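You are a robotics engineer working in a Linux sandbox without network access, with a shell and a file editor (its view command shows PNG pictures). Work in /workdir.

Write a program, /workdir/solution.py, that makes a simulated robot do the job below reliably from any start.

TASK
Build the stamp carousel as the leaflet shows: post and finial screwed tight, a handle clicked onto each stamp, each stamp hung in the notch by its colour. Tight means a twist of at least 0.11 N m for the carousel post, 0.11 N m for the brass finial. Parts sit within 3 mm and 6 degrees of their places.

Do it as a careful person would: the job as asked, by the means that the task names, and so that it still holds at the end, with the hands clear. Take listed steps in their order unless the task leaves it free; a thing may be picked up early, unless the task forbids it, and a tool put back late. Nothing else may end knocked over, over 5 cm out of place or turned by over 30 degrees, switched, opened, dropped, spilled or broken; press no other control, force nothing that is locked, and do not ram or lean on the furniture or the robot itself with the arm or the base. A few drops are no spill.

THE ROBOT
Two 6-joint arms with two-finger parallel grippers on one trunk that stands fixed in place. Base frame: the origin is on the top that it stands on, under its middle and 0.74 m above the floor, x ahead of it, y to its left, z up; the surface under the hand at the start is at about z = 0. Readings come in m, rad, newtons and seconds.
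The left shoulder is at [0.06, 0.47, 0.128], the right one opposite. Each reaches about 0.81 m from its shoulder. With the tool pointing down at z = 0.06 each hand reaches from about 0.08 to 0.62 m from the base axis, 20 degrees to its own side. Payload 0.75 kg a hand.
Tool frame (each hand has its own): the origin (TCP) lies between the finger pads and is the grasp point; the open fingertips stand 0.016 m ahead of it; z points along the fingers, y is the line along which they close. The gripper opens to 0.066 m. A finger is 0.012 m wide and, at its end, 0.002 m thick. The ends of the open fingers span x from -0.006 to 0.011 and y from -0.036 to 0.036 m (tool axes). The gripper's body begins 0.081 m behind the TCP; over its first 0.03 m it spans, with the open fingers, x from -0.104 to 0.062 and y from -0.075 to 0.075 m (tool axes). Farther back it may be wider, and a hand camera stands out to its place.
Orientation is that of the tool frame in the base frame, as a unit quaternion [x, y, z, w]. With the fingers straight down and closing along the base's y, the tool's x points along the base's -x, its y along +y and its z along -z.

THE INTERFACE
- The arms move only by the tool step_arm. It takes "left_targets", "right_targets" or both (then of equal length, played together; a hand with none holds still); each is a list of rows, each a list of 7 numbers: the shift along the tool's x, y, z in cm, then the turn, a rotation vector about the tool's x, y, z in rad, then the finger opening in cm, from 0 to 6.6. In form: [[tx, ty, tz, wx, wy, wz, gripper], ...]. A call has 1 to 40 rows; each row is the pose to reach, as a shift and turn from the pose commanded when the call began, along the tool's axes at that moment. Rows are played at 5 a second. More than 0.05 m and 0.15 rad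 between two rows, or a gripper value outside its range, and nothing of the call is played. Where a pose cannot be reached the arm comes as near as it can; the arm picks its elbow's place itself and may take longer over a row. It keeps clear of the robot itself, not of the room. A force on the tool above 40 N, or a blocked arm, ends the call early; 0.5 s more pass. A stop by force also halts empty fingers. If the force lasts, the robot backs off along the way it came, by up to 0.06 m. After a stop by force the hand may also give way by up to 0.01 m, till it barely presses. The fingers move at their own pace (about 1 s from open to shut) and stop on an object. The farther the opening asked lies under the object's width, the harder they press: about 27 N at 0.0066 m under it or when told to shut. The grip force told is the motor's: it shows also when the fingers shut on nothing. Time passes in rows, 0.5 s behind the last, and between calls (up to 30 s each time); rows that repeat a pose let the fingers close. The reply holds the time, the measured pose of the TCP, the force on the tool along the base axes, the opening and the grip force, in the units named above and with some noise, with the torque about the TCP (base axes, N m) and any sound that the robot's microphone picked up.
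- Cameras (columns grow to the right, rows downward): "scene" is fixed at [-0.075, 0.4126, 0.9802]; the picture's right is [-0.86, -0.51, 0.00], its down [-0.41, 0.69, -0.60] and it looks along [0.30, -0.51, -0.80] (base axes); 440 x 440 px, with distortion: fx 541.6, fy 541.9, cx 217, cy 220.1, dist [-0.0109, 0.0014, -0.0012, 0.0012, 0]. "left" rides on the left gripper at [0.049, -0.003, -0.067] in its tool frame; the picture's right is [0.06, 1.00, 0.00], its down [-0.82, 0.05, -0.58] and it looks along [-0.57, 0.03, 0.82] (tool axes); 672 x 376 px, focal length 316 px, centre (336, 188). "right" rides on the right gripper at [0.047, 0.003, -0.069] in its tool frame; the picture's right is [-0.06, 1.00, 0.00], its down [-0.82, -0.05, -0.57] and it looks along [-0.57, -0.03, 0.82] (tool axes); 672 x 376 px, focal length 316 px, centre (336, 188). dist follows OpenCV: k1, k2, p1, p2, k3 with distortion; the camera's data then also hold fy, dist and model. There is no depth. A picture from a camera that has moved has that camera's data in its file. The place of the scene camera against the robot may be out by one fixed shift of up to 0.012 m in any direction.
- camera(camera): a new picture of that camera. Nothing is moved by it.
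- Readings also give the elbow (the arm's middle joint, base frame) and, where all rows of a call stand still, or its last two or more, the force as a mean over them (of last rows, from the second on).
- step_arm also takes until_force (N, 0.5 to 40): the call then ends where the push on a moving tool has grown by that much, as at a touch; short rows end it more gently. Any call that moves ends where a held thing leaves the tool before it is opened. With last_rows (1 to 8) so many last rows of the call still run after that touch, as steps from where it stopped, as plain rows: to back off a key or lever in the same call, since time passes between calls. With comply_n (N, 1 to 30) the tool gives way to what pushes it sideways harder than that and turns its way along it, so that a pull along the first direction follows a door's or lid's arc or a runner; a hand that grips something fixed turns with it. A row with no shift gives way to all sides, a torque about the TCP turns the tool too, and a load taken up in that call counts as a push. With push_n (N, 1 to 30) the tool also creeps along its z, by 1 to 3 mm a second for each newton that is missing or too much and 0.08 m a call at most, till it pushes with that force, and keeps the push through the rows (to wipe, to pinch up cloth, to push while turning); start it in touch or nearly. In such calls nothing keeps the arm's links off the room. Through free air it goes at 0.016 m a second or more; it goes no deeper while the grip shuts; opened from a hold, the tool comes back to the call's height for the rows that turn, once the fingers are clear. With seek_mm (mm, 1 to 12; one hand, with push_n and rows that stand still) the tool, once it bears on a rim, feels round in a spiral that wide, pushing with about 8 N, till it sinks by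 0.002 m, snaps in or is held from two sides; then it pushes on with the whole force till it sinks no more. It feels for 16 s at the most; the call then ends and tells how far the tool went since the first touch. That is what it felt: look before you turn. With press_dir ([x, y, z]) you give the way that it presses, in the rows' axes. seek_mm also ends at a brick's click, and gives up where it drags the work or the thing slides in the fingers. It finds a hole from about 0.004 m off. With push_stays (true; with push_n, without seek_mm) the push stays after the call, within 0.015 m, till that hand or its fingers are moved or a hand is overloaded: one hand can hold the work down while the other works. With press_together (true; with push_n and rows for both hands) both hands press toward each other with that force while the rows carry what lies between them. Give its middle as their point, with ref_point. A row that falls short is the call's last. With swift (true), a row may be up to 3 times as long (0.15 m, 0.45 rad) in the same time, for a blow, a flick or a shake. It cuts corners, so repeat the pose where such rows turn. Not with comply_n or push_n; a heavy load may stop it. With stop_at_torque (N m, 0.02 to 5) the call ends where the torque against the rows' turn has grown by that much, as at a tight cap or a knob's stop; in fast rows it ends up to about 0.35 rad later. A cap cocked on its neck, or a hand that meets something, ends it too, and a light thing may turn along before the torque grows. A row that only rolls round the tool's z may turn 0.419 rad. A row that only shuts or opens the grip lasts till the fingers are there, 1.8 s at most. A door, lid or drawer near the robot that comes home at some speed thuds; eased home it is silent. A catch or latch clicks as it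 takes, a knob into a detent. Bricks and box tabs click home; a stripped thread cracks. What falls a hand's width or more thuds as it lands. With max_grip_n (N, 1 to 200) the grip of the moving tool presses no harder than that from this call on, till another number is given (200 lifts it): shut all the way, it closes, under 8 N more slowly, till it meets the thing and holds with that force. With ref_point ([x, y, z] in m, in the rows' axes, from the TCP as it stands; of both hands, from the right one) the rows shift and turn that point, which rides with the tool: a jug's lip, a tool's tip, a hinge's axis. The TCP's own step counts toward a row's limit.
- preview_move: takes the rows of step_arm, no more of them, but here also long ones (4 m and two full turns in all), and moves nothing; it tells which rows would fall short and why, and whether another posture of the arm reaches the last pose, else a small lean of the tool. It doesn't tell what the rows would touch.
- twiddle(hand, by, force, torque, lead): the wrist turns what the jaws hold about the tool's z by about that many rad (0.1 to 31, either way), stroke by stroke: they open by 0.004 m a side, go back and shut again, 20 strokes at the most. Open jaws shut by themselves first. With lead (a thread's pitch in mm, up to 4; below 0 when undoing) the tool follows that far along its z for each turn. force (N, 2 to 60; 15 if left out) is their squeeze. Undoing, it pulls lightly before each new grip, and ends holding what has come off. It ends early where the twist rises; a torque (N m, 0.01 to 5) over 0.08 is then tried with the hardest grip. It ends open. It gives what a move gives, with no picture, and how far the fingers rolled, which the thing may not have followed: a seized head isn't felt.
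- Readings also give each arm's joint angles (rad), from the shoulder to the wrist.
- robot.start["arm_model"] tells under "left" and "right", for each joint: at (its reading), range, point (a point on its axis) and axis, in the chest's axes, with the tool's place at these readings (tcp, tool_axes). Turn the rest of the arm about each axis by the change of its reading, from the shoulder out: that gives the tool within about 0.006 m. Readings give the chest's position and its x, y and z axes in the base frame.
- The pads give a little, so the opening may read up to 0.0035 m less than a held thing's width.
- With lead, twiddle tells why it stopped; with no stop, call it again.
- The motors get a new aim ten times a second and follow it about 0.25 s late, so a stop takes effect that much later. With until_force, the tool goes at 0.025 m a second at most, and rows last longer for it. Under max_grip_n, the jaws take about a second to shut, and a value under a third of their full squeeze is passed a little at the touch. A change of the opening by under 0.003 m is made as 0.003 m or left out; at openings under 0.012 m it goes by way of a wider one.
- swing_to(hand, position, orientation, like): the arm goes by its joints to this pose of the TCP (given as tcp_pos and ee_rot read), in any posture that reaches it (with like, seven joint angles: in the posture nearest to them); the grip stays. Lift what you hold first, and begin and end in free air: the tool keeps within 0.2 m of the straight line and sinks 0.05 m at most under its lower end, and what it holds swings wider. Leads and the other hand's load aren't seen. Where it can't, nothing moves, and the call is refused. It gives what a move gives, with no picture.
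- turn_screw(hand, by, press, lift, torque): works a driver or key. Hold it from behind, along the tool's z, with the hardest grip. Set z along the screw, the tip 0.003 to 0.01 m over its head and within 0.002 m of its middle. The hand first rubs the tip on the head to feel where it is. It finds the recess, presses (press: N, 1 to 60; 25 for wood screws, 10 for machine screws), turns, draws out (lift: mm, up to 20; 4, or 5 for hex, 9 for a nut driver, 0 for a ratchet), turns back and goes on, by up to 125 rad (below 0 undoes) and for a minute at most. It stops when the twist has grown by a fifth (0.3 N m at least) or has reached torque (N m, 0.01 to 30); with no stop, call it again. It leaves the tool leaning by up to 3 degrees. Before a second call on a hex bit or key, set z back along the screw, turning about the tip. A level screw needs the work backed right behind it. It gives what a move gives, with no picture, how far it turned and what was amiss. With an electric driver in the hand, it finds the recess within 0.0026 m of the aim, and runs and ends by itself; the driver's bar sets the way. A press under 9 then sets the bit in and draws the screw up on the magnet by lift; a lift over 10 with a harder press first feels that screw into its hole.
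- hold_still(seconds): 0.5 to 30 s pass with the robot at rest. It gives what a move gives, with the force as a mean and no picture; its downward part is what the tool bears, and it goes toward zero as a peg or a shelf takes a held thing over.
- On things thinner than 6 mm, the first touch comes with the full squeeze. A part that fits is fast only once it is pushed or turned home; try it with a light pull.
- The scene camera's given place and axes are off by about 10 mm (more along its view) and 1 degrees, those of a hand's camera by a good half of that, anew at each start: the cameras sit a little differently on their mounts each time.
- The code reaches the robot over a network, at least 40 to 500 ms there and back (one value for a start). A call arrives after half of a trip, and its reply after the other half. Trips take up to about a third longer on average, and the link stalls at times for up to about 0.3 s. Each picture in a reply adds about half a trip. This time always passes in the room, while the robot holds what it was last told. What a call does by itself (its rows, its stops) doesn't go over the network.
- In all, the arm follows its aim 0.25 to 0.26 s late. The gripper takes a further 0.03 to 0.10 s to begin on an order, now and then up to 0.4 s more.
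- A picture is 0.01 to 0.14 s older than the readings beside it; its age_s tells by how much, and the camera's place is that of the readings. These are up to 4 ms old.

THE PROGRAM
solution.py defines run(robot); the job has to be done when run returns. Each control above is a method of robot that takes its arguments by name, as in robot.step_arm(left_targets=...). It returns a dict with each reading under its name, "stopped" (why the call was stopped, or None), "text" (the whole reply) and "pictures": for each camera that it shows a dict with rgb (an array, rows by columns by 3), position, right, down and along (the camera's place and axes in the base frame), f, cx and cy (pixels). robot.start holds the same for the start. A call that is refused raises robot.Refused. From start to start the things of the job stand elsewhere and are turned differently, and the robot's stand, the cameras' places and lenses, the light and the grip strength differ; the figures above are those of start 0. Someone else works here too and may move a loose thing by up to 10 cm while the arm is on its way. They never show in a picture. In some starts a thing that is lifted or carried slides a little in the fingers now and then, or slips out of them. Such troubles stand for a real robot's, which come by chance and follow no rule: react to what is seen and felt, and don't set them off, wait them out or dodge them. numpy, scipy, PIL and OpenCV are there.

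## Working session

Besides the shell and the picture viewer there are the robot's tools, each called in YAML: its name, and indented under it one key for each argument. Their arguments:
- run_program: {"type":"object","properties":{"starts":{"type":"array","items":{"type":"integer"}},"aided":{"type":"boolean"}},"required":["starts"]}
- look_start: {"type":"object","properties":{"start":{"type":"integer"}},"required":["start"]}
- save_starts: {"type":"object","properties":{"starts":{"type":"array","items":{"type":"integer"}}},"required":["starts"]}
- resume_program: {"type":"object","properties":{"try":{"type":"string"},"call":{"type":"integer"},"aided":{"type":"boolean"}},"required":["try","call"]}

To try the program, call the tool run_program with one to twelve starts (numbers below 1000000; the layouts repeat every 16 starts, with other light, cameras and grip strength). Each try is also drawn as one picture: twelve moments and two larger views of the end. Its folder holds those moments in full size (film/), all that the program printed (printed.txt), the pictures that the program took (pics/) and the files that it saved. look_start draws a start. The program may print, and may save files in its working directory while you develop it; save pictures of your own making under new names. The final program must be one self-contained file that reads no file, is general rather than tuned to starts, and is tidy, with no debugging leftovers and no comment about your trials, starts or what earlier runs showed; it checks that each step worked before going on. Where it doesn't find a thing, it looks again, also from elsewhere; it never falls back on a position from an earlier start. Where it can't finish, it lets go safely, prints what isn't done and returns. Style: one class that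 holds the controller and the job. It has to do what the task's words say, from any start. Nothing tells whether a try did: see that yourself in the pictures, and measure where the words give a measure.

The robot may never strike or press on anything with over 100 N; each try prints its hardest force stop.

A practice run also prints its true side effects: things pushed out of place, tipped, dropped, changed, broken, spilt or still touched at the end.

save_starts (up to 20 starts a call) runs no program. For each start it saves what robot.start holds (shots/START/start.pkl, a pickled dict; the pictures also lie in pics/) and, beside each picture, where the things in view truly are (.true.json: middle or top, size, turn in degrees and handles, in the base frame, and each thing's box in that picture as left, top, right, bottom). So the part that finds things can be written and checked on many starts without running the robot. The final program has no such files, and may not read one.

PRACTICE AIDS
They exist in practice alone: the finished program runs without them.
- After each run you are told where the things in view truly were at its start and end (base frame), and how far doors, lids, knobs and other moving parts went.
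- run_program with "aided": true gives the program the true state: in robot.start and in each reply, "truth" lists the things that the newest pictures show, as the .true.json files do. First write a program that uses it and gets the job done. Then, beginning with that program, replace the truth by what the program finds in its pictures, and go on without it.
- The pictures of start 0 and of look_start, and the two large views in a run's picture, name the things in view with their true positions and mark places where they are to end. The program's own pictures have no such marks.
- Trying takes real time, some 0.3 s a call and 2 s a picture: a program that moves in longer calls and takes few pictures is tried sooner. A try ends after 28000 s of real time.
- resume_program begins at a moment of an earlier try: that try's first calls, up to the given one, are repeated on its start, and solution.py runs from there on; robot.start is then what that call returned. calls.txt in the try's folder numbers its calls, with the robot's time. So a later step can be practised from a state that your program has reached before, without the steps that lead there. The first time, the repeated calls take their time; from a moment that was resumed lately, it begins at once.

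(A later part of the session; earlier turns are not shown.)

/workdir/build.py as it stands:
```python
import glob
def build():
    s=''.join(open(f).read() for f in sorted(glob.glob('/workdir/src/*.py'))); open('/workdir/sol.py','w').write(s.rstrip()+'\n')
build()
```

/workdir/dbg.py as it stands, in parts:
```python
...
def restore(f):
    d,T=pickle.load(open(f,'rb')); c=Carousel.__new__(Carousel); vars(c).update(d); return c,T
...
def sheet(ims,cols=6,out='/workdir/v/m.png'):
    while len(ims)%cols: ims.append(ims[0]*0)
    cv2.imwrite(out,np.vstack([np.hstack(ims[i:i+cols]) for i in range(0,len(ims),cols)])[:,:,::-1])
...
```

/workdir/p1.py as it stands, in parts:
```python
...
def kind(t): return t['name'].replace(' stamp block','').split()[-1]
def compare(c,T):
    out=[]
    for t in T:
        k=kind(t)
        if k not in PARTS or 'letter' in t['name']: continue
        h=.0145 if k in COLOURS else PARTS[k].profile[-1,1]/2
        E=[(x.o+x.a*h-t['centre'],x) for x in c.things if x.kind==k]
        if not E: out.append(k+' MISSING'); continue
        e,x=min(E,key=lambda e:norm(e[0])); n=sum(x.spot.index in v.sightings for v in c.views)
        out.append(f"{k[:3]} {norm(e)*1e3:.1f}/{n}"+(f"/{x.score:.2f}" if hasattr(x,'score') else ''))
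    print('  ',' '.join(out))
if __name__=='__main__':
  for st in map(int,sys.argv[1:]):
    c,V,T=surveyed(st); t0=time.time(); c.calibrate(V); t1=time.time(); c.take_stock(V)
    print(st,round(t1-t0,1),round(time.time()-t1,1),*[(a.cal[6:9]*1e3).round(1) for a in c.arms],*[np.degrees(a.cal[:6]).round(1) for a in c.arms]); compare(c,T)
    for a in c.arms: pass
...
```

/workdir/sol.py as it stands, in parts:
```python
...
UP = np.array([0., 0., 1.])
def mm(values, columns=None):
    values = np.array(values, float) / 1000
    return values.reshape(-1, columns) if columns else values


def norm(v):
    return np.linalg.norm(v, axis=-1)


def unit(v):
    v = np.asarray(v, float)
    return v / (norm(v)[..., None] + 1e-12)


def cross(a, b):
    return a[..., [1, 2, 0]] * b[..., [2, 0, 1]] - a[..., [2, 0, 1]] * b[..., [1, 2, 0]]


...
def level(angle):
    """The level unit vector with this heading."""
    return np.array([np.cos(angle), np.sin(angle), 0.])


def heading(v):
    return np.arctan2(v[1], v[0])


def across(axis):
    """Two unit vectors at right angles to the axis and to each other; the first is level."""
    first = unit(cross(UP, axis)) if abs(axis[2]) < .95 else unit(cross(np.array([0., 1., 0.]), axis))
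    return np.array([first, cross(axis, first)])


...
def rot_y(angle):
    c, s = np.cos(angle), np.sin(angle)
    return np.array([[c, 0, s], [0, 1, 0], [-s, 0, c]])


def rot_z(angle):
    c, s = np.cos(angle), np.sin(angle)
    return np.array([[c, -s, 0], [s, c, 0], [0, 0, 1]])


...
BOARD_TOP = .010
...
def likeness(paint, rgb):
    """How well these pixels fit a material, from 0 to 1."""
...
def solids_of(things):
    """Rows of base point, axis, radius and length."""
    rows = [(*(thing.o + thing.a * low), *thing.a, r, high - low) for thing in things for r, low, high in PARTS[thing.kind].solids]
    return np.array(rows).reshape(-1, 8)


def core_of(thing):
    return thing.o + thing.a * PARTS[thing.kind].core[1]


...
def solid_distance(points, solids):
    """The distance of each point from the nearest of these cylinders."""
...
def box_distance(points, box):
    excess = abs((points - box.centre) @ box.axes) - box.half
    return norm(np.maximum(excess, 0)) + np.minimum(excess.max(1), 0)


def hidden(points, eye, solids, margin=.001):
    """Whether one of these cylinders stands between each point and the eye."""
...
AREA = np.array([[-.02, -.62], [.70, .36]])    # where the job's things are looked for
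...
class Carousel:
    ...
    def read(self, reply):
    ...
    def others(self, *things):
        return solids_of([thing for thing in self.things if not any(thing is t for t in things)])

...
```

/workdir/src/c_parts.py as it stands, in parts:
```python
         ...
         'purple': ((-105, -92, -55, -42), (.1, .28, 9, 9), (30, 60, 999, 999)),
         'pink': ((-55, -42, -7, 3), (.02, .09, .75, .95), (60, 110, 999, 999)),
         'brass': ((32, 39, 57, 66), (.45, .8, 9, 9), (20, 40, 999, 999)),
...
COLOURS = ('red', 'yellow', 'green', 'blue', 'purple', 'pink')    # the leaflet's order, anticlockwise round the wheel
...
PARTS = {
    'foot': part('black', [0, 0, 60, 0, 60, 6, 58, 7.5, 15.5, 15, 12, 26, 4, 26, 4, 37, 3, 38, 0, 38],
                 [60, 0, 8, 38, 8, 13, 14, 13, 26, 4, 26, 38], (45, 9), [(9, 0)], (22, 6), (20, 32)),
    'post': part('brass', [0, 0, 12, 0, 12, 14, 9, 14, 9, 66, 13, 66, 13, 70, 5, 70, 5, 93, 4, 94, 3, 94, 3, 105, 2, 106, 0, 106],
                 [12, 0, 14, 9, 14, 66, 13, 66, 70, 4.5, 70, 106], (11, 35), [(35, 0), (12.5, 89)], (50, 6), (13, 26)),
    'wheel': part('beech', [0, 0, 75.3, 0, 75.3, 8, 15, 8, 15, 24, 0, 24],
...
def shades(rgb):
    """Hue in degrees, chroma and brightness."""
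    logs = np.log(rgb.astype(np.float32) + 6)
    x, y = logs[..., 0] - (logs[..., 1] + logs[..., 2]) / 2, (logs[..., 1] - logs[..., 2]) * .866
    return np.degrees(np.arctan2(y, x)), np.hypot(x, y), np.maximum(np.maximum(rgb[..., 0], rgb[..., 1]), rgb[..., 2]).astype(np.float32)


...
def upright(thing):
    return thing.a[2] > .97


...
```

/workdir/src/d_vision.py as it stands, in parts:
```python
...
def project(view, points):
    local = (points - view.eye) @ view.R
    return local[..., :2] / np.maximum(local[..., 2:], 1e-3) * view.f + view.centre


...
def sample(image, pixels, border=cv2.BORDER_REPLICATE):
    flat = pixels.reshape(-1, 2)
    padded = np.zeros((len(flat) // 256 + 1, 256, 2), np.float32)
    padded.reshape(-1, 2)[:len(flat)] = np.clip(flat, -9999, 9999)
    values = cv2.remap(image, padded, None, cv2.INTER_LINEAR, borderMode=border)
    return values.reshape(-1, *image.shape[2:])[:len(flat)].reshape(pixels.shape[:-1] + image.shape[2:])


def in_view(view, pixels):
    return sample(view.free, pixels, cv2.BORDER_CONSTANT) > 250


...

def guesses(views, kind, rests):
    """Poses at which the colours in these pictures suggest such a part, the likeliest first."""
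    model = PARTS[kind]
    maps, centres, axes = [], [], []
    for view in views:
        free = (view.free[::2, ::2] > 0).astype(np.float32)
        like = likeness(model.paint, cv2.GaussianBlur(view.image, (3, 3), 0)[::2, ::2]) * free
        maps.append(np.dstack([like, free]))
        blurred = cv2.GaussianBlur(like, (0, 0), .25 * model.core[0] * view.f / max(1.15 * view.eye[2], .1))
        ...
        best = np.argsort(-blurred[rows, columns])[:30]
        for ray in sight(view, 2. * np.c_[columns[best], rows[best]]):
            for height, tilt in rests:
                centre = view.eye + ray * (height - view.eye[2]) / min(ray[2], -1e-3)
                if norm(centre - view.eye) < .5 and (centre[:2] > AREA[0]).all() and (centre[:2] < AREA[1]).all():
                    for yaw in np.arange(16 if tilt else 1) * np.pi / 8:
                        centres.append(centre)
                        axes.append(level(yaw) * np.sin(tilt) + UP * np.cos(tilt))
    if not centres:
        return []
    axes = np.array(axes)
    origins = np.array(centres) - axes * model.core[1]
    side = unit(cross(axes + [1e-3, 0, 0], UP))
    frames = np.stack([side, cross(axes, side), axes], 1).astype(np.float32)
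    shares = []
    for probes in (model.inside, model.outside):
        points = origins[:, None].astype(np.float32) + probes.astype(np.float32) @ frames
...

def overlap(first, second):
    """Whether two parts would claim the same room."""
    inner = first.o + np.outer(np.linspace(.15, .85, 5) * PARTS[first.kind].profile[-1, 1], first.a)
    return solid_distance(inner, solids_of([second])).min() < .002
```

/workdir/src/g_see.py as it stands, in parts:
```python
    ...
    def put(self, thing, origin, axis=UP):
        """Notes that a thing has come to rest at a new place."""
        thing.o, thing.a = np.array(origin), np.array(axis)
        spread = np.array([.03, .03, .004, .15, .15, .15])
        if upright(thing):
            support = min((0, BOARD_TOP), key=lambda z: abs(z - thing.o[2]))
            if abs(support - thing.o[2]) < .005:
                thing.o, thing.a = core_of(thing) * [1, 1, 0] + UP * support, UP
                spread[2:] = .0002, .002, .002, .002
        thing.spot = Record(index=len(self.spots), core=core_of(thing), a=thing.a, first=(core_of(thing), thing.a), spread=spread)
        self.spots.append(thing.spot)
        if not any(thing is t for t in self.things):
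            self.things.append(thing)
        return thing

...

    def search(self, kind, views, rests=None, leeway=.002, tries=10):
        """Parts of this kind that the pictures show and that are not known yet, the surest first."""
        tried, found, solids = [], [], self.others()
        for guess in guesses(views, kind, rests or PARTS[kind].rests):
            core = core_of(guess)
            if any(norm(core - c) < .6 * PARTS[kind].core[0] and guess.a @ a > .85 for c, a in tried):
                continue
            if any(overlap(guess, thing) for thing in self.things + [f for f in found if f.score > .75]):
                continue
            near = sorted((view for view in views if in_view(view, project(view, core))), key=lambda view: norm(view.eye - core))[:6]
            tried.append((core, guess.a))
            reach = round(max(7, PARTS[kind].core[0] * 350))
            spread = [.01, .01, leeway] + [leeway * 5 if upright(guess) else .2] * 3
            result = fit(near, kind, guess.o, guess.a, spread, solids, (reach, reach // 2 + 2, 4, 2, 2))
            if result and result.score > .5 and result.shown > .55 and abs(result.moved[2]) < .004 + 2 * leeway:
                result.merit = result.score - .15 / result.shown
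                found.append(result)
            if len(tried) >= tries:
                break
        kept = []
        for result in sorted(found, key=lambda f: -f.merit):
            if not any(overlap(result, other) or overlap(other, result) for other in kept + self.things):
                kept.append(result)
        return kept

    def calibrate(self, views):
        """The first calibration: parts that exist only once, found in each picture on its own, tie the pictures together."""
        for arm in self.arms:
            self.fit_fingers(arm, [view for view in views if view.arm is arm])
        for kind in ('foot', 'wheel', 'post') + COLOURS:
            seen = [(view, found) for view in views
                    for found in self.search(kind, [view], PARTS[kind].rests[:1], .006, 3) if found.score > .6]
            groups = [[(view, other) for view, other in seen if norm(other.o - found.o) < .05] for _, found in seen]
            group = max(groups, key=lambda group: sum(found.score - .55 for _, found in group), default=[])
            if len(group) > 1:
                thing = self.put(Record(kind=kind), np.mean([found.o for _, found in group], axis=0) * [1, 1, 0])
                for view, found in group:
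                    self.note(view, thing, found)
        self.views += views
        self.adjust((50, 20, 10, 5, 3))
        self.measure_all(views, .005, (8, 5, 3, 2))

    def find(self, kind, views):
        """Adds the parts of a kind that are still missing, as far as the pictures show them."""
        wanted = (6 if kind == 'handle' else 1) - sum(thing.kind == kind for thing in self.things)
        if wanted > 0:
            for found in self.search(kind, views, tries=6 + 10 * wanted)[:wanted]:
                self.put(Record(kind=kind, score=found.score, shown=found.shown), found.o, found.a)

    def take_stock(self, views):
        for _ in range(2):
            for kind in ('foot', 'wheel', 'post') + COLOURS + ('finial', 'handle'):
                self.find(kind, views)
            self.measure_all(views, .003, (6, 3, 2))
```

View /workdir/v/m.png

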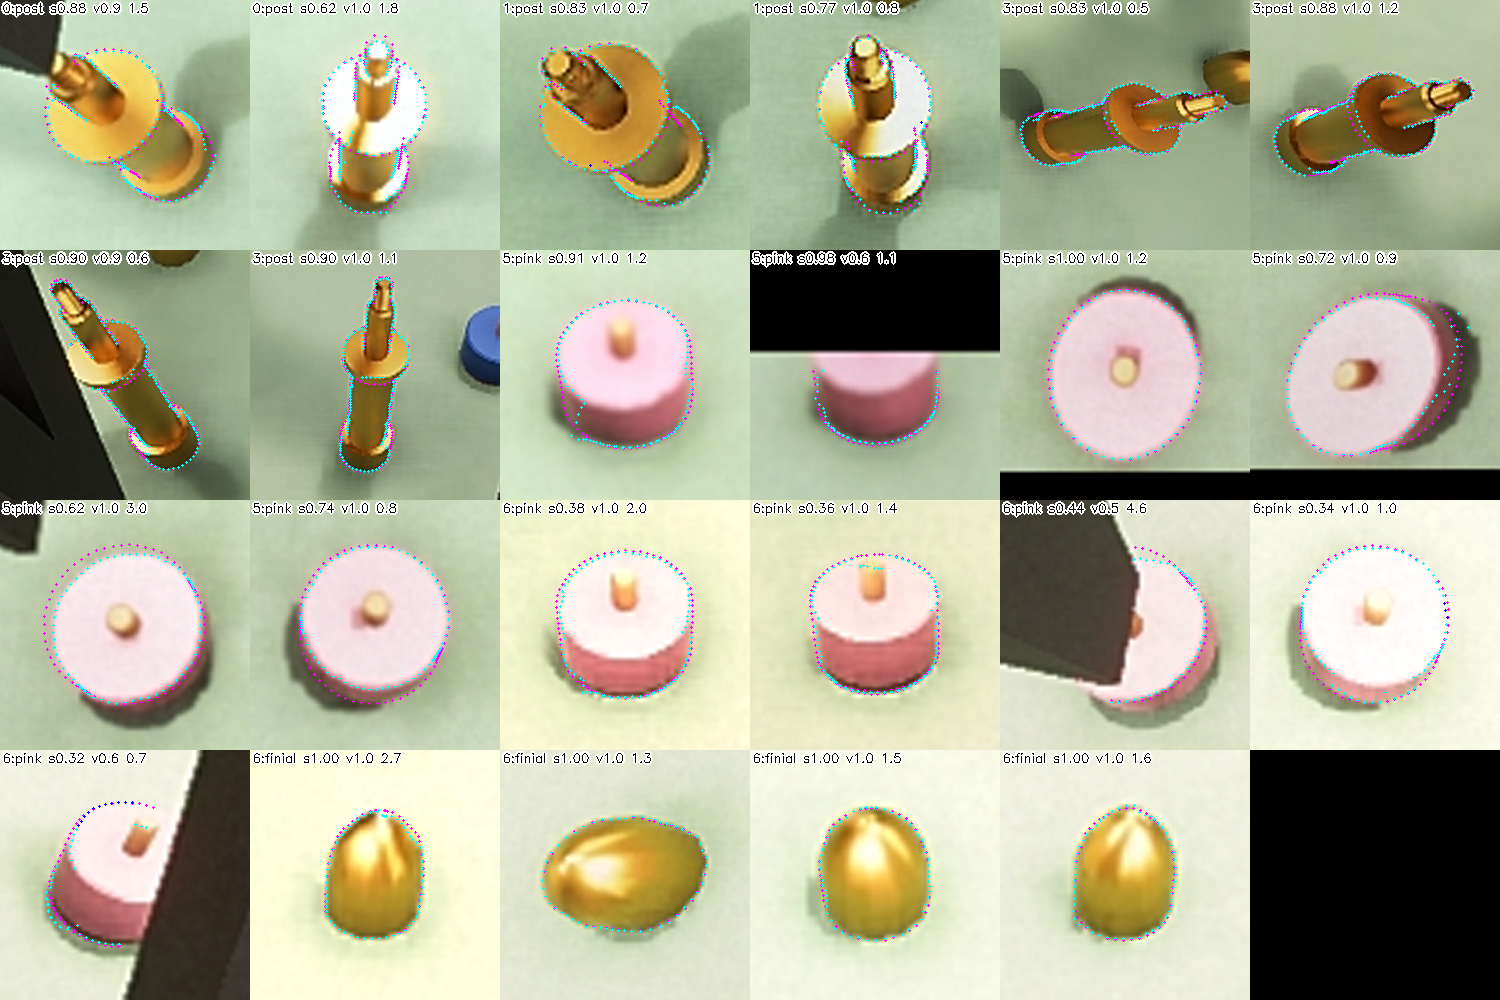

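```bash
cd /workdir; python3 - <<'EOF'
s=open('src/d_vision.py').read()
i=s.index("    if not centres:"); j=s.index("def overlap")
s=s[:i]+'''
    def merit(centres, axes):
        side = unit(cross(axes + [1e-3, 0, 0], UP))
        frames, origins, shares = np.stack([side, cross(axes, side), axes], 1), centres - axes * model.core[1], []
        for probes in (model.inside, model.outside):
            points, sums = origins[:, None] + probes @ frames, np.zeros((len(origins), 2))
            for view, colours in zip(views, maps):
                near = (norm(centres - view.eye) < .5) & (abs(project(view, centres) - view.centre) < view.centre + 30).all(1)
                sums[near] += sample(colours, project(view, points[near]) / 2, cv2.BORDER_CONSTANT).mean(1)
            shares.append(sums[:, 0] / (sums[:, 1] + .1 * np.sqrt(len(views))))
        return shares[0] - .6 * shares[1]

    if not centres:
        return []
    centres, axes = np.array(centres), np.array(axes)
    order = np.argsort(-merit(centres, axes))
    cells = np.c_[centres[order] / model.core[0], axes[order] * 1.5].round()
    order = order[np.sort(np.unique(cells, axis=0, return_index=True)[1])[:count]]
    centres, axes, rows = centres[order], axes[order], np.arange(len(order))
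    for step in max(model.profile[-1, 1], 2 * model.core[0]) * np.array([.2, .12, .07, .035]):
        trials = centres[:, None] + step * np.array([0 * UP] + [level(a + step * 999) for a in np.arange(8) * np.pi / 4])
        merits = merit(trials.reshape(-1, 3), axes.repeat(9, 0)).reshape(-1, 9)
        centres, best = trials[rows, merits.argmax(1)], merits.max(1)
    return [Record(kind=kind, o=centres[i] - axes[i] * model.core[1], a=axes[i]) for i in np.argsort(-best) if best[i] > .12]


def deepest_shade(views, block):
    """The chroma of the most colourful patches of a block, which tells red from pink however the light bleaches their tops."""
    first, second = across(block.a)
    rim = np.array([.016 * (np.cos(a) * first + np.sin(a) * second) + z * block.a for a in np.arange(24) * np.pi / 12 for z in (.006, .013)])
    pixels = [project(view, block.o + rim) for view in views]
    hue, chroma, _ = shades(np.concatenate([sample(view.image, p)[in_view(view, p)] for view, p in zip(views, pixels)]))
    return np.percentile(np.r_[chroma[abs(hue + 10) < 26], 0], 90)


'''+s[j:]
s=s.replace("def guesses(views, kind, rests):","def guesses(views, kind, rests, count):")
open('src/d_vision.py','w').write(s)
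s=open('src/g_see.py').read()
s=s.replace("rests or PARTS[kind].rests):","rests or PARTS[kind].rests, 5 * tries):")
s=s.replace('''                result.merit = result.score - .15 / result.shown
                found.append(result)
''','''                result.merit = result.score - .15 / result.shown - .1 * (not upright(result))
                if kind not in ('red', 'pink') or (deepest_shade(near, result) > .8) == (kind == 'red'):
                    found.append(result)
''').replace("for kind in ('foot', 'wheel', 'post') + COLOURS:\n            seen","for kind in ('foot', 'wheel', 'post') + COLOURS[:5]:\n            seen")
open('src/g_see.py','w').write(s)
s=open('src/c_parts.py').read()
s=s.replace("'pink': ((-55, -42, -7, 3), (.02, .09, .75, .95), (60, 110, 999, 999))","'pink': ((-62, -45, 12, 26), (.0, .06, .75, .95), (30, 60, 999, 999))").replace("(11, 35), [(35, 0), (12.5, 89)]","(11, 50), [(50, 0), (12.5, 89)]")
open('src/c_parts.py','w').write(s)
s=open('p1.py').read()
i=s.index("def compare"); j=s.index("if __name__")
s=s[:i]+'''def compare(c,T):
    out=[];M=[]
    for t in T:
        k=kind(t)
        if k not in PARTS or 'letter' in t['name']: continue
        h=.0145 if k in COLOURS else PARTS[k].profile[-1,1]/2
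        E=[(x.o+x.a*h-t['centre'],x) for x in c.things if x.kind==k]
        if not E: out.append(k+' MISSING'); continue
        e,x=min(E,key=lambda e:norm(e[0])); M.append((e,np.array(t['centre']),x))
    G=[m for m in M if norm(m[0])<.02]; A=lambda p:np.array([[1,0,-p[1],p[0]],[0,1,p[0],p[1]]])
    g=np.linalg.lstsq(np.concatenate([A(m[1]) for m in G]),np.concatenate([m[0][:2] for m in G]),rcond=None)[0]
    for e,p,x in M:
        n=sum(x.spot.index in v.sightings for v in c.views); out.append(f"{x.kind[:3]} {norm(e[:2]-A(p)@g)*1e3:.1f}"+(f"z{e[2]*1e3:+.1f}" if x.kind=='handle' or abs(e[2])>.001 else '')+f"/{n}"+(f"/{x.score:.2f}" if getattr(x,'score',1)<.75 else ''))
    print('  ',g*1e3,' '.join(out))
'''+s[j:]
open('p1.py','w').write(s)
EOF
cat > pp.sh <<'EOF'
export OMP_NUM_THREADS=1 OPENBLAS_NUM_THREADS=1; python3 build.py; (python3 $1 0 1 2 3 4 5 > /tmp/a.txt 2>&1 & sleep .5; python3 $1 6 7 8 9 10 11 > /tmp/b.txt 2>&1; wait); cat /tmp/a.txt /tmp/b.txt
EOF
bash pp.sh p1.py
```

```text
0 2.4 3.8 [-9.5 -3.1 -4.1] [ 4.9 -2.4 -5.1] [-1.   0.5  0.2  1.6 -1.7 -1. ] [-0.4  0.1  0.2  0.4 -1.  -1. ]
   [ 4.73  1.35 -6.08 -2.11] foo 0.4/7 whe 0.8/3 red 0.7/7 yel 0.4/6 gre 0.5/4 blu 0.2/6 pur 0.5/5 pin 0.2/8 pos 1.2/2/0.75 fin 0.5/3 han 0.6z+0.3/7 han 0.6z+0.4/8 han 0.4z+0.2/9 han 1.1z+0.2/6 han 0.9z+0.1/6 han 2.1z+1.5/5
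1 2.4 4.2 [ 0.1 -1.8 -1. ] [-3.1 -4.1  5.4] [-0.2 -0.  -0.   1.   0.2 -1.1] [-0.9  0.   0.1  2.5  0.2  1.1]
   [ 1.15  1.6  -1.17  0.2 ] foo 0.4/8 whe 1.6/3 red 0.6/5 yel 0.4/7 gre 0.6/8 blu 0.0/5 pur 0.5/6 pin 0.9/6 pos 0.7/2 fin 0.6/3 han 0.7z-0.4/6 han 0.4z+0.1/6 han 0.2z+0.4/8 han 0.2z+0.1/7 han 0.2z+0.1/6 han 0.5z+0.8/6
2 2.3 3.5 [-5.4  0.7 -0. ] [-5.  -1.2  1.6] [-0.7 -0.2  0.   0.9 -1.3  0.3] [ 0.5  0.2 -0.3 -2.5  0.6  0.9]
   [ 0.02 -0.48 -4.45  1.95] foo 0.1/7 whe 0.4/4 red 0.5/4 yel 0.4/6 gre 0.3/7 blu 0.9/5 pur 0.4/6 pin 0.3/4 pos 0.3/4 han 0.8z+0.3/3 han 0.3z+0.5/7 han 0.2z+0.7/5 han 0.1z+0.1/7 han 0.4z+0.1/7 han 0.3z+0.6/5 fin 0.4/4
3 2.6 3.3 [ 3.3 -4.6 -3.4] [12.1 -5.6 -2.9] [ 0.6 -0.4  0.3 -2.5 -0.  -2.1] [ 0.4 -0.4  0.5 -1.9  0.4 -0.3]
   [-2.53 -1.13 -3.12  1.  ] foo 0.6/9 whe 0.4/5 red 0.6/7 yel 0.5/7 gre 0.6/6 blu 0.5/6 pin 1.1/6 pos 0.4/4 fin 0.1/3 han 0.6z+0.3/7 han 0.6z+0.5/8 han 1.1z-0.6/8 han 0.3z+0.6/6 han 0.2z-0.5/6 han 0.2z-0.7/5 pur 0.2/5
4 2.3 4.2 [-1.4  2.1  4.9] [7.3 2.7 0.4] [-0.5  0.6 -0.7  2.8 -1.9 -0.3] [ 0.2  0.3  0.3 -0.6 -3.5  0.8]
   [10.38  0.58  3.26  2.13] foo 0.7/6 whe 0.6/3 red 0.4/5 yel 0.5/6 gre 0.4/6 blu 0.4/8 pur 0.4/5 pin 0.7/4 pos 0.3/3 fin 0.3/3 han 0.5z+1.4/7 han 0.4z+0.2/8 han 0.7z+0.8/6 han 0.9z+2.0/8 han 0.8z+0.7/9 han 0.3z+0.6/8
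5 2.4 3.7 [ 2.8  1.7 -4.6] [ 7.  -0.1 -5.7] [-0.2  0.1 -0.1  1.8  0.9 -2.6] [ 1.1  0.5 -0.3 -2.9  0.2  2.3]
   [-2.81 -0.    3.19  3.16] foo 0.2/8 whe 0.3/7 red 0.3/4 yel 0.2/5 gre 0.5/5 blu 0.3/6 pur 1.0/4 pin 0.3/6 pos 0.7/4 han 0.5z+0.3/7 han 0.6z-0.1/8 han 0.3z-0.5/6 han 0.9z-0.6/5 han 0.6z+0.0/6 han 0.6z+0.0/5 fin 0.6/4
6 2.4 3.9 [ 0.2  1.4 -1.9] [-0.6 -4.3 -4.1] [-0.1  0.3 -0.1 -0.  -1.8  0.8] [ 0.8  0.4 -0.4 -3.  -1.   1.9]
   [ 5.13 -0.24 -4.55  2.23] foo 0.6/8 whe 0.9/3 red 0.6/6 yel 0.5/6 gre 1.5/6 blu 0.5/5 pur 1.0/6 pin 0.7/5 pos 0.3/5 fin 4.2z-6.0/4 han 0.6z+0.8/7 han 0.5z+0.4/8 han 0.4z+1.5/7 han 0.4z+0.6/6 han 0.6z+0.9/8 han 0.4z+0.4/7
7 2.5 3.2 [ 8.   3.1 -4.5] [ 3.9 -2.2 -2.7] [ 0.5 -0.3 -0.2 -1.6  1.5  1.3] [-0.1  0.2 -0.2 -0.4  1.7 -2.5]
   [-3.05 -0.22 -0.57 -0.76] foo 0.2/8 whe 0.9/6 red 0.8/6 yel 0.3/5 gre 0.2/8 blu 0.3/8 pur 0.4/6 pin 0.5/7 pos 0.2/5 fin 0.8/4 han 0.1z+1.2/8 han 0.2z+0.1/7 han 0.8z+0.8/7 han 0.1z+2.0/5 han 0.2z+0.1/7 han 0.6z+0.4/6
8 2.4 3.8 [ 0.7 -6.4 -6.3] [10.8  0.3 -5.9] [-0.9 -0.2  0.3  1.3 -2.2 -1.6] [-0.5  0.4 -0.3  0.1  0.8 -2.7]
   [ 1.36  1.37 -8.86  0.59] foo 0.1/7 whe 0.4/3 red 0.6/8 yel 0.5/7 gre 0.5/5 blu 0.5/6 pur 0.3/5 pin 0.7/6 pos 0.8/2 fin 0.3/3 han 0.1z+0.1/7 han 0.5z+0.0/8 han 0.8z+0.7/9 han 0.6z-0.7/5 han 0.8z+0.0/7 han 0.5z+0.0/6
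9 2.6 3.2 [-3.   0.4  1.3] [-3.   0.7 -4.5] [ 1.3 -0.8  0.3 -3.6  1.3  1.5] [ 0.5 -0.5  0.7 -1.1 -0.2  0.9]
   [-1.25 -1.79  1.11 -1.67] foo 0.3/8 whe 0.8/3 red 0.6/5 yel 1.2/6 gre 0.6/4 blu 0.5/7 pur 0.3/7 pin 0.7/5 pos 0.3/4 han 0.8z+0.5/5 han 0.6z+0.1/7 han 0.1z-0.2/5 han 0.7z+0.8/4 han 0.5z+0.1/7 han 0.6z-0.1/7 fin 0.1/3
10 2.1 2.9 [ 6.4 -2.7 -6.1] [-3.8  4.8 -1.2] [ 1.  -0.1 -0.3 -2.6  1.1 -1.7] [-0.1  0.5 -0.  -0.3  1.3 -3.2]
   [-2.33 -1.   -0.25 -1.07] foo 0.7/7 whe 0.8/3 red 0.1/5 yel 0.8/5 blu 0.4/6 pur 0.5/8 pin 0.2/5 pos 0.5/4 fin 0.2/3 han 0.4z+0.9/9 han 0.2z+0.1/6 han 0.9z+0.1/7 han 0.8z+0.6/5 han 0.5z-0.5/3 han 0.6z+0.5/5 gre 0.4/6
11 2.4 3.4 [  5.    4.5 -12.6] [  5.5   2.4 -10.2] [-1.1 -0.2  0.   1.5 -1.5  2.2] [-0.9  0.1  0.2  0.7  1.1 -2.9]
   [ 1.49  2.49 -9.25  0.09] foo 0.5/6 whe 1.0/6 red 0.1/5 yel 0.2/6 gre 0.1/8 blu 0.2/5 pur 1.1/5 pin 0.8/5 pos 0.7/6 han 0.3z+2.3/7 han 0.6z+1.5/8 han 0.2z+0.6/7 han 1.0z+2.3/6 han 0.9z+1.3/7 han 0.5z+1.0/8 fin 0.3/4
```

```bash
cd /workdir; python3 - <<'EOF'
s=open('src/g_see.py').read()
i=s.index("        spread = np.array([.03, .03, .004"); j=s.index("        thing.spot = Record(index")
s=s[:i]+'''        spread, model = np.array([.03, .03, .004, .15, .15, .15]), PARTS[thing.kind]
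        core = core_of(thing)
        support = min((0, BOARD_TOP), key=lambda z: abs(core[2] - z - model.core[int(upright(thing))]))
        height = support + model.core[int(upright(thing))]
        if upright(thing) and abs(core[2] - height) < .005:
            thing.o, thing.a = core * [1, 1, 0] + UP * support, UP
            spread[2:] = .0002, .002, .002, .002
        elif thing.kind == 'handle' and abs(core[2] - height) < .0035:
            thing.o, spread[2] = thing.o + UP * (height - core[2]), .0005
'''+s[j:]
i=s.index("        wanted = (6 if"); j=s.index("    def take_stock")
s=s[:i]+'''        rests = PARTS[kind].rests
        for rests, least in ((rests, .5),) if kind == 'handle' else ((rests[:1], .7), (rests, .55)):
            wanted = (6 if kind == 'handle' else 1) - sum(thing.kind == kind for thing in self.things)
            for found in self.search(kind, views, rests, tries=6 + 10 * wanted)[:wanted] if wanted else []:
                if found.score > least:
                    self.put(Record(kind=kind, score=found.score, shown=found.shown), found.o, found.a)

'''+s[j:]
s=s.replace("def search(self, kind, views, rests=None, leeway=.002, tries=10):","def search(self, kind, views, rests, leeway=.002, tries=10):").replace("rests or PARTS[kind].rests, 5","rests, 5")
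s=s.replace("abs(result.moved[2]) < .004 + 2 * leeway:","abs(result.moved[2]) < .003 + 2 * leeway \\\n                    and abs(result.a[2] - guess.a[2]) < .3:")
open('src/g_see.py','w').write(s)
EOF
bash pp.sh p1.py | grep -o "fin [^ ]*\|MISSING" | tr '\n' ' '
cat > d5.py <<'EOF'
from dbg import *
from scipy.optimize import minimize
ims=[]
for st in range(12):
    c,T=restore(f'/tmp/s{st}.pkl'); maps=[]
    for v in c.views:
        g=np.log(v.image[...,1].astype(np.float32)+20); f=(v.free>0).astype(np.float32); B=lambda x,s:cv2.GaussianBlur(x,(0,0),s)
        maps.append(np.clip(B(g*f,2)/(B(f,2)+1e-3)-B(g*f,8)/(B(f,8)+1e-3),-.15,.15)*f)
    def pts(x,y0,U,V):
        e=level(x[1]+np.pi/2); s=level(x[1])*np.sin(x[2])+UP*np.cos(x[2]); return np.array([x[0],y0,0])+U[None,:,None]*e+V[:,None,None]*s
    def sc(x,y0,half):
        P=pts(x,y0,np.arange(-half,half,.006),np.arange(.01,.25,.006)); G=np.array([sample(m,project(v,P),cv2.BORDER_CONSTANT) for v,m in zip(c.views,maps)])
        return -((G.sum(0)**2-(G**2).sum(0)).mean())*1e3
    row=[]
    for y0,half in((-.15,.2),(.35,.15)):
        g=[(sc([d,a,.52],y0,half),d,a) for d in np.arange(.46,.68,.006) for a in np.radians(np.arange(-12,12.1,3))]; b=min(g)
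        r=minimize(sc,[b[1],b[2],.52],args=(y0,half),method='Nelder-Mead',options=dict(initial_simplex=np.array([b[1],b[2],.52])+np.r_[np.zeros((1,3)),np.diag([.004,.02,.03])],maxfev=80)); print(st,y0,round(b[0],2),round(r.fun,2),r.x[0].round(4),np.degrees(r.x[1:]),end=' | ')
        P=pts(r.x,y0,np.arange(.36,-.36,-.002),np.arange(.3,-.02,-.002)); A=[sample(v.image,project(v,P)).astype(float) for v in c.views]; W=[in_view(v,project(v,P))[...,None] for v in c.views]
        row.append((sum(a*w for a,w in zip(A,W))/(sum(W)+1e-6)).astype(np.uint8))
    print(); ims.append(np.hstack(row))
sheet(ims,2)
EOF
python3 d5.py
```

```text
fin 0.5/3 fin 0.6/3 fin 0.4/4 fin 0.2/3 fin 0.3/3 fin 0.6/4 fin 0.5/4 fin 0.8/4 fin 0.3/3 fin 0.1/3 fin 0.1/3 fin 0.3/4 0 -0.15 -56.45 -58.49 0.5328 [ 0.06 30.58] | 0 0.35 -8.52 -9.6 0.5343 [-0.79 37.31] | 
1 -0.15 -38.26 -40.25 0.5349 [ 1.53 30.53] | 1 0.35 -11.55 -13.55 0.5276 [ 0.58 34.05] | 
2 -0.15 -61.5 -64.25 0.5353 [-0.73 29.94] | 2 0.35 -4.84 -5.49 0.528 [ 2.23 33.1 ] | 
3 -0.15 -49.5 -51.57 0.5313 [-0.63 30.75] | 3 0.35 -4.11 -4.15 0.5144 [11.53 31.44] | 
4 -0.15 -64.3 -69.88 0.5454 [ 1.58 31.57] | 4 0.35 -10.59 -12.55 0.5376 [ 0.86 34.96] | 
5 -0.15 -37.98 -41.0 0.5336 [-0.24 30.68] | 5 0.35 -11.21 -11.88 0.5332 [ 0.53 29.5 ] | 
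6 -0.15 -57.47 -61.26 0.5294 [ 0.2  30.28] | 6 0.35 -5.52 -5.66 0.547 [-2.67 29.97] | 
7 -0.15 -50.59 -50.9 0.5309 [ 0.  30.2] | 7 0.35 -9.35 -9.92 0.5243 [ 0.26 34.03] | 
8 -0.15 -39.76 -43.43 0.5284 [ 1.12 34.33] | 8 0.35 -7.67 -7.91 0.5363 [ 1.07 30.02] | 
9 -0.15 -52.98 -54.21 0.483 [-0.33 29.52] | 9 0.35 -6.69 -7.01 0.4891 [-4.21 29.21] | 
10 -0.15 -41.29 -41.45 0.5313 [ 0.15 30.1 ] | 10 0.35 -5.26 -5.45 0.5135 [ 8.05 32.79] | 
11 -0.15 -51.22 -56.12 0.5224 [ 0.14 29.71] | 11 0.35 -7.94 -8.35 0.5481 [-4.61 25.72] | 
```

View /workdir/v/m.png

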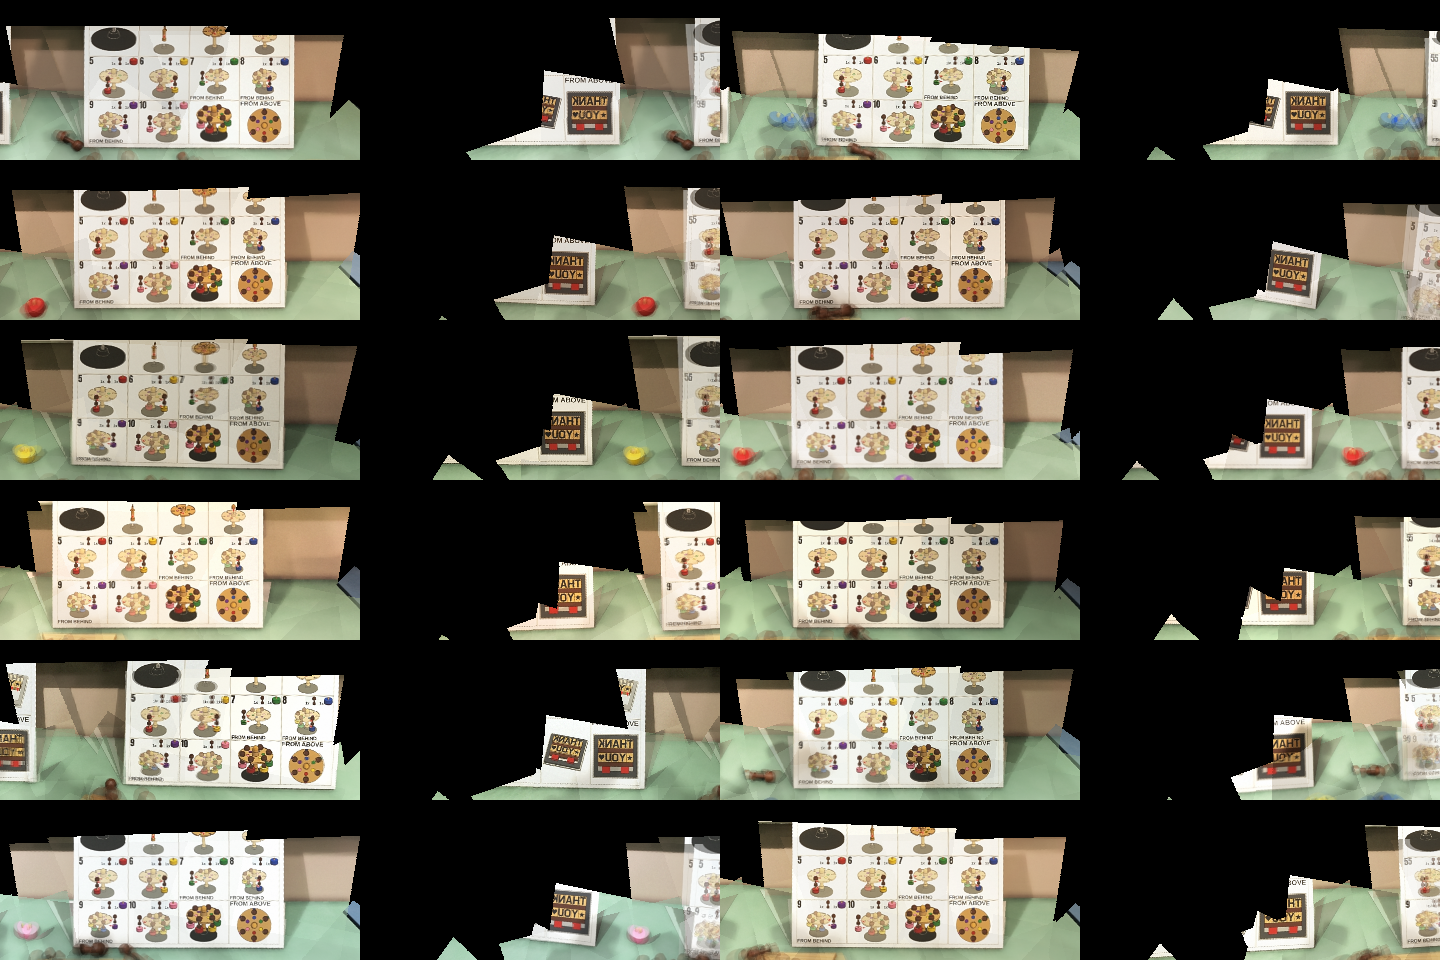

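```bash
cd /workdir; cat > src/h_room.py <<'EOF'
    # ---- the room

    def map_leaflets(self, views):
        """The leaflets lean back in one plane: the one in which their print agrees between the pictures."""
        prints = []
        for view in views:
            grey, free = np.log(view.image[..., 1].astype(np.float32) + 20), (view.free > 0).astype(np.float32)
            fine, coarse = (cv2.GaussianBlur(grey * free, (0, 0), s) / (cv2.GaussianBlur(free, (0, 0), s) + 1e-3) for s in (2, 8))
            prints.append(np.clip(fine - coarse, -.15, .15) * free)

        def axes(yaw):
            return rot_z(yaw) @ rot_y(LEAFLET_LEAN)

        def unroll(distance, yaw, along, upward):
            points = [distance, 0, 0] + along[:, None] * axes(yaw)[:, 1] + upward[:, None, None] * axes(yaw)[:, 2]
            return np.array([sample(image, project(view, points), cv2.BORDER_CONSTANT) for view, image in zip(views, prints)])

        def agreement(plane):
            layers = unroll(*plane, np.arange(-.42, .4, .007), np.arange(.01, .25, .007))
            return (layers.sum(0) ** 2 - (layers ** 2).sum(0)).mean()

        plane = max(((d, yaw) for d in np.arange(.42, .66, .007) for yaw in np.arange(-.15, .16, .05)), key=agreement)
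        for step in (1, .5, .25):
            plane = max(((plane[0] + d * step * .004, plane[1] + yaw * step * .02) for d in (-1, 0, 1) for yaw in (-1, 0, 1)), key=agreement)
        along = np.arange(-.6, .7, .004)
        layers = unroll(*plane, along, np.arange(.08, .2, .004))
        seen = (layers[..., 2:] != 0) & (layers[..., :-2] != 0)
        detail = abs(((layers[..., 2:] - layers[..., :-2]) * seen).sum(0)) / np.maximum(seen.sum(0), 1)
        rows = seen.any(0).sum(0)
        printed = (rows < 4) | ((detail > .06).sum(0) > .25 * rows)
        printed = cv2.morphologyEx(printed.astype(np.uint8), cv2.MORPH_CLOSE, np.ones((15, 1))).ravel()
        self.leaflets = []
        for first, last in np.nonzero(np.diff(np.r_[0, printed, 0]))[0].reshape(-1, 2):
            if last - first > 20:
                low, high = along[first + 1] - .003, along[last] + .003
                centre = [plane[0], 0, 0] + axes(plane[1]) @ [.1, (low + high) / 2, .13]
                self.leaflets.append(Record(centre=centre, axes=axes(plane[1]), half=np.array([.1, (high - low) / 2, .18])))

    def plan_view(self, views, height, judge):
        """Each picture's verdict on each cell of the table at this height; not a number where it does not show the cell."""
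        cells, solids, layers = CELLS.reshape(-1, 3) + UP * height, self.others(), []
        for view in views:
            pixels, layer = project(view, cells), np.full(len(cells), np.nan, np.float32)
            shown = np.nonzero(in_view(view, pixels) & (norm(cells - view.eye) < .5))[0]
            for chunk in np.array_split(shown, 8):
                chunk = chunk[~hidden(cells[chunk], view.eye, solids, .003)]
                layer[chunk] = judge(sample(view.image, pixels[chunk]))
            layers.append(layer.reshape(CELLS.shape[:2]))
        return np.array(layers)

    def map_board(self, views):
        layers = self.plan_view(views, BOARD_TOP, lambda rgb: likeness('beech', rgb) - .5)
        wood = (np.nansum(layers, 0) / (np.isfinite(layers).sum(0) + .5)).astype(np.float32)
        wood[CELLS[..., 0] > np.min([box.centre[0] for box in self.leaflets] + [1.]) - .14] = 0
        inner = np.array([(x, y, 0) for x in np.linspace(-1, 1, 21) for y in np.linspace(-1, 1, 15)]) * (BOARD_HALF - .002)
        edge = inner[(abs(inner[:, :2]) > BOARD_HALF[:2] - .003).any(1)]
        outer = edge * (BOARD_HALF + .005) / (BOARD_HALF - .002 + 1e-9)

        def cover(pose):
            inside, rim, outside = (sample(wood, cell_of(points @ rot_z(pose[2]).T + [*pose[:2], 0])).mean() for points in (inner, edge, outer))
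            return inside + rim - outside

        middle = CELLS[np.unravel_index(cv2.blur(wood, (33, 33)).argmax(), wood.shape)]
        pose = max((np.array([middle[0] + x, middle[1] + y, yaw]) for x in (-.02, 0, .02) for y in (-.02, 0, .02)
                    for yaw in np.arange(18) * np.pi / 18), key=cover)
        for step in (.008, .008, .004, .004, .002, .002, .001, .001):
            pose = max((pose + (np.array(move) - 1) * [step, step, step * 10] for move in np.ndindex(3, 3, 3)), key=cover)
        self.boards = [Record(centre=np.array([*pose[:2], BOARD_TOP / 2]), axes=rot_z(pose[2]), half=BOARD_HALF)] if cover(pose) > .3 else []

    def map_clutter(self, views):
        """Whatever else lies on the mat, as each cell's distance from it and from all that has not been seen."""
        def bare(rgb):
            _, chroma, value = shades(rgb)
            return np.maximum(likeness('mat', rgb), (chroma < .25) & (value > 190))

        layers = self.plan_view(views, 0, bare)
        cells, looks = CELLS.reshape(-1, 3), np.isfinite(layers).sum(0)
        known = np.min([solid_distance(cells, solids_of([thing])) for thing in self.things] + [np.ones(len(cells))]
                       + [box_distance(cells, box) - .006 for box in self.boards + self.leaflets], axis=0).reshape(looks.shape) < .012
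        taken = ((looks > 0) & (np.nansum(layers > .5, 0) < .2 * looks + .1) & ~known).astype(np.uint8)
        taken = cv2.morphologyEx(taken, cv2.MORPH_OPEN, np.ones((4, 4)))
        unseen = cv2.morphologyEx(((looks == 0) & ~known).astype(np.uint8), cv2.MORPH_OPEN, np.ones((7, 7)))
        self.clutter, self.unknown = (cv2.distanceTransform(1 - mask, cv2.DIST_L2, 5) * CELL for mask in (taken, taken | unseen))

    def map_room(self, views):
        self.map_leaflets(views)
        self.map_board(views)
        self.map_clutter(views)

EOF
cat > src/e_world.py <<'EOF'

# ---------------------------------------------------------------------------------------------------------------- the room

LEAFLET_LEAN = np.radians(30)
BOARD_HALF = mm([80, 57.5, 5])
BOARD_PEGS = mm([(x, y, 5) for x in (-55, 0, 55) for y in (-30, 30)])
CLUTTER_TOP = .03
CELL = .003
CELLS = np.stack(np.meshgrid(np.arange(*AREA[:, 0], CELL), np.arange(*AREA[:, 1], CELL), 0.), -1)[:, :, 0]


def cell_of(points):
    return (points[..., :2] - AREA[0]) / CELL

EOF
python3 build.py; cat > d6.py <<'EOF'
from dbg import *
import time
ims=[]
for st in map(int,sys.argv[1:]):
    c,T=restore(f'/tmp/s{st}.pkl'); t0=time.time(); c.map_room(c.views); print(st,round(time.time()-t0,1),[((b.centre-b.axes@[.1,0,.13])[0].round(3),(b.centre[1]-b.half[1]).round(3),(b.centre[1]+b.half[1]).round(3)) for b in c.leaflets],[(b.centre,np.degrees(heading(b.axes[:,0])).round()) for b in c.boards],[(t['centre'],t['yaw']) for t in T if 'board' in t['name']])
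    pickle.dump((vars(c),T),open(f'/tmp/r{st}.pkl','wb'))
    A=[sample(v.image,project(v,CELLS)).astype(float) for v in c.views]; W=[(in_view(v,project(v,CELLS))/norm(CELLS-v.eye)**4)[...,None] for v in c.views]
    im=(sum(a*w for a,w in zip(A,W))/(sum(W)+1e-6)).astype(np.uint8); im[cv2.Canny((c.unknown==0).astype(np.uint8)*255,1,2)>0]=(0,0,255); im[cv2.Canny((c.clutter==0).astype(np.uint8)*255,1,2)>0]=(255,0,0)
    for b in c.boards+c.leaflets: im[cv2.Canny((box_distance(CELLS.reshape(-1,3)+UP*.003,b)<0).reshape(im.shape[:2]).astype(np.uint8)*255,1,2)>0]=(255,0,255)
    ims.append(cv2.resize(im.transpose(1,0,2)[::-1,::-1],None,fx=1.15,fy=1.15))
sheet(ims,4)
EOF
export OMP_NUM_THREADS=1 OPENBLAS_NUM_THREADS=1; python3 d6.py 0 1 2 3 4 5 6 7 8 9 10 11 | sed 's/np.float64//g; s/array//g'
```

```text
0 1.7 [((0.53), (-0.6), (-0.466)), ((0.532), (-0.392), (0.058)), ((0.535), (0.152), (0.694))] [(([ 0.44, -0.01,  0.01]), (89.0))] []
1 1.4 [((0.536), (-0.599), (0.031)), ((0.536), (0.149), (0.695))] [(([0.45, 0.01, 0.01]), (90.0))] []
2 1.4 [((0.535), (-0.412), (0.074)), ((0.538), (0.184), (0.694))] [(([0.39, 0.05, 0.01]), (97.0))] [([0.394, 0.047, 0.009], -83.0)]
3 1.3 [((0.533), (-0.599), (-0.477)), ((0.533), (-0.415), (0.075)), ((0.533), (0.237), (0.695))] [(([0.44, 0.02, 0.01]), (93.0))] [([0.448, 0.023, 0.009], -87.0)]
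4 1.3 [((0.547), (-0.599), (-0.477)), ((0.547), (-0.375), (0.083)), ((0.547), (0.225), (0.695))] [(([0.43, 0.06, 0.01]), (82.0))] []
5 1.3 [((0.536), (-0.598), (-0.484)), ((0.534), (-0.41), (0.084)), ((0.531), (0.19), (0.696))] [(([0.45, 0.06, 0.01]), (90.0))] [([0.45, 0.055, 0.009], -90.0)]
6 1.5 [((0.529), (-0.332), (0.162)), ((0.531), (0.228), (0.694))] [(([0.45, 0.05, 0.01]), (90.0))] []
7 1.6 [((0.528), (-0.6), (-0.466)), ((0.53), (-0.376), (0.082)), ((0.533), (0.232), (0.694))] [(([0.45, 0.06, 0.01]), (90.0))] []
8 1.6 [((0.533), (-0.601), (-0.015)), ((0.54), (0.047), (0.693))] [(([ 0.43, -0.03,  0.01]), (76.0))] []
9 1.7 [((0.479), (-0.6), (-0.482)), ((0.481), (-0.408), (0.118)), ((0.484), (0.224), (0.694))] [(([0.33, 0.05, 0.01]), (96.0))] [([0.329, 0.055, 0.009], -84.0)]
10 1.7 [((0.531), (-0.599), (-0.505)), ((0.531), (-0.407), (0.071)), ((0.531), (0.237), (0.695))] [(([0.44, 0.05, 0.01]), (90.0))] [([0.447, 0.053, 0.009], -89.0)]
11 1.7 [((0.52), (-0.6), (-0.47)), ((0.522), (-0.372), (0.078)), ((0.525), (0.216), (0.694))] [(([0.45, 0.05, 0.01]), (89.0))] [([0.45, 0.055, 0.009], -90.0)]
```

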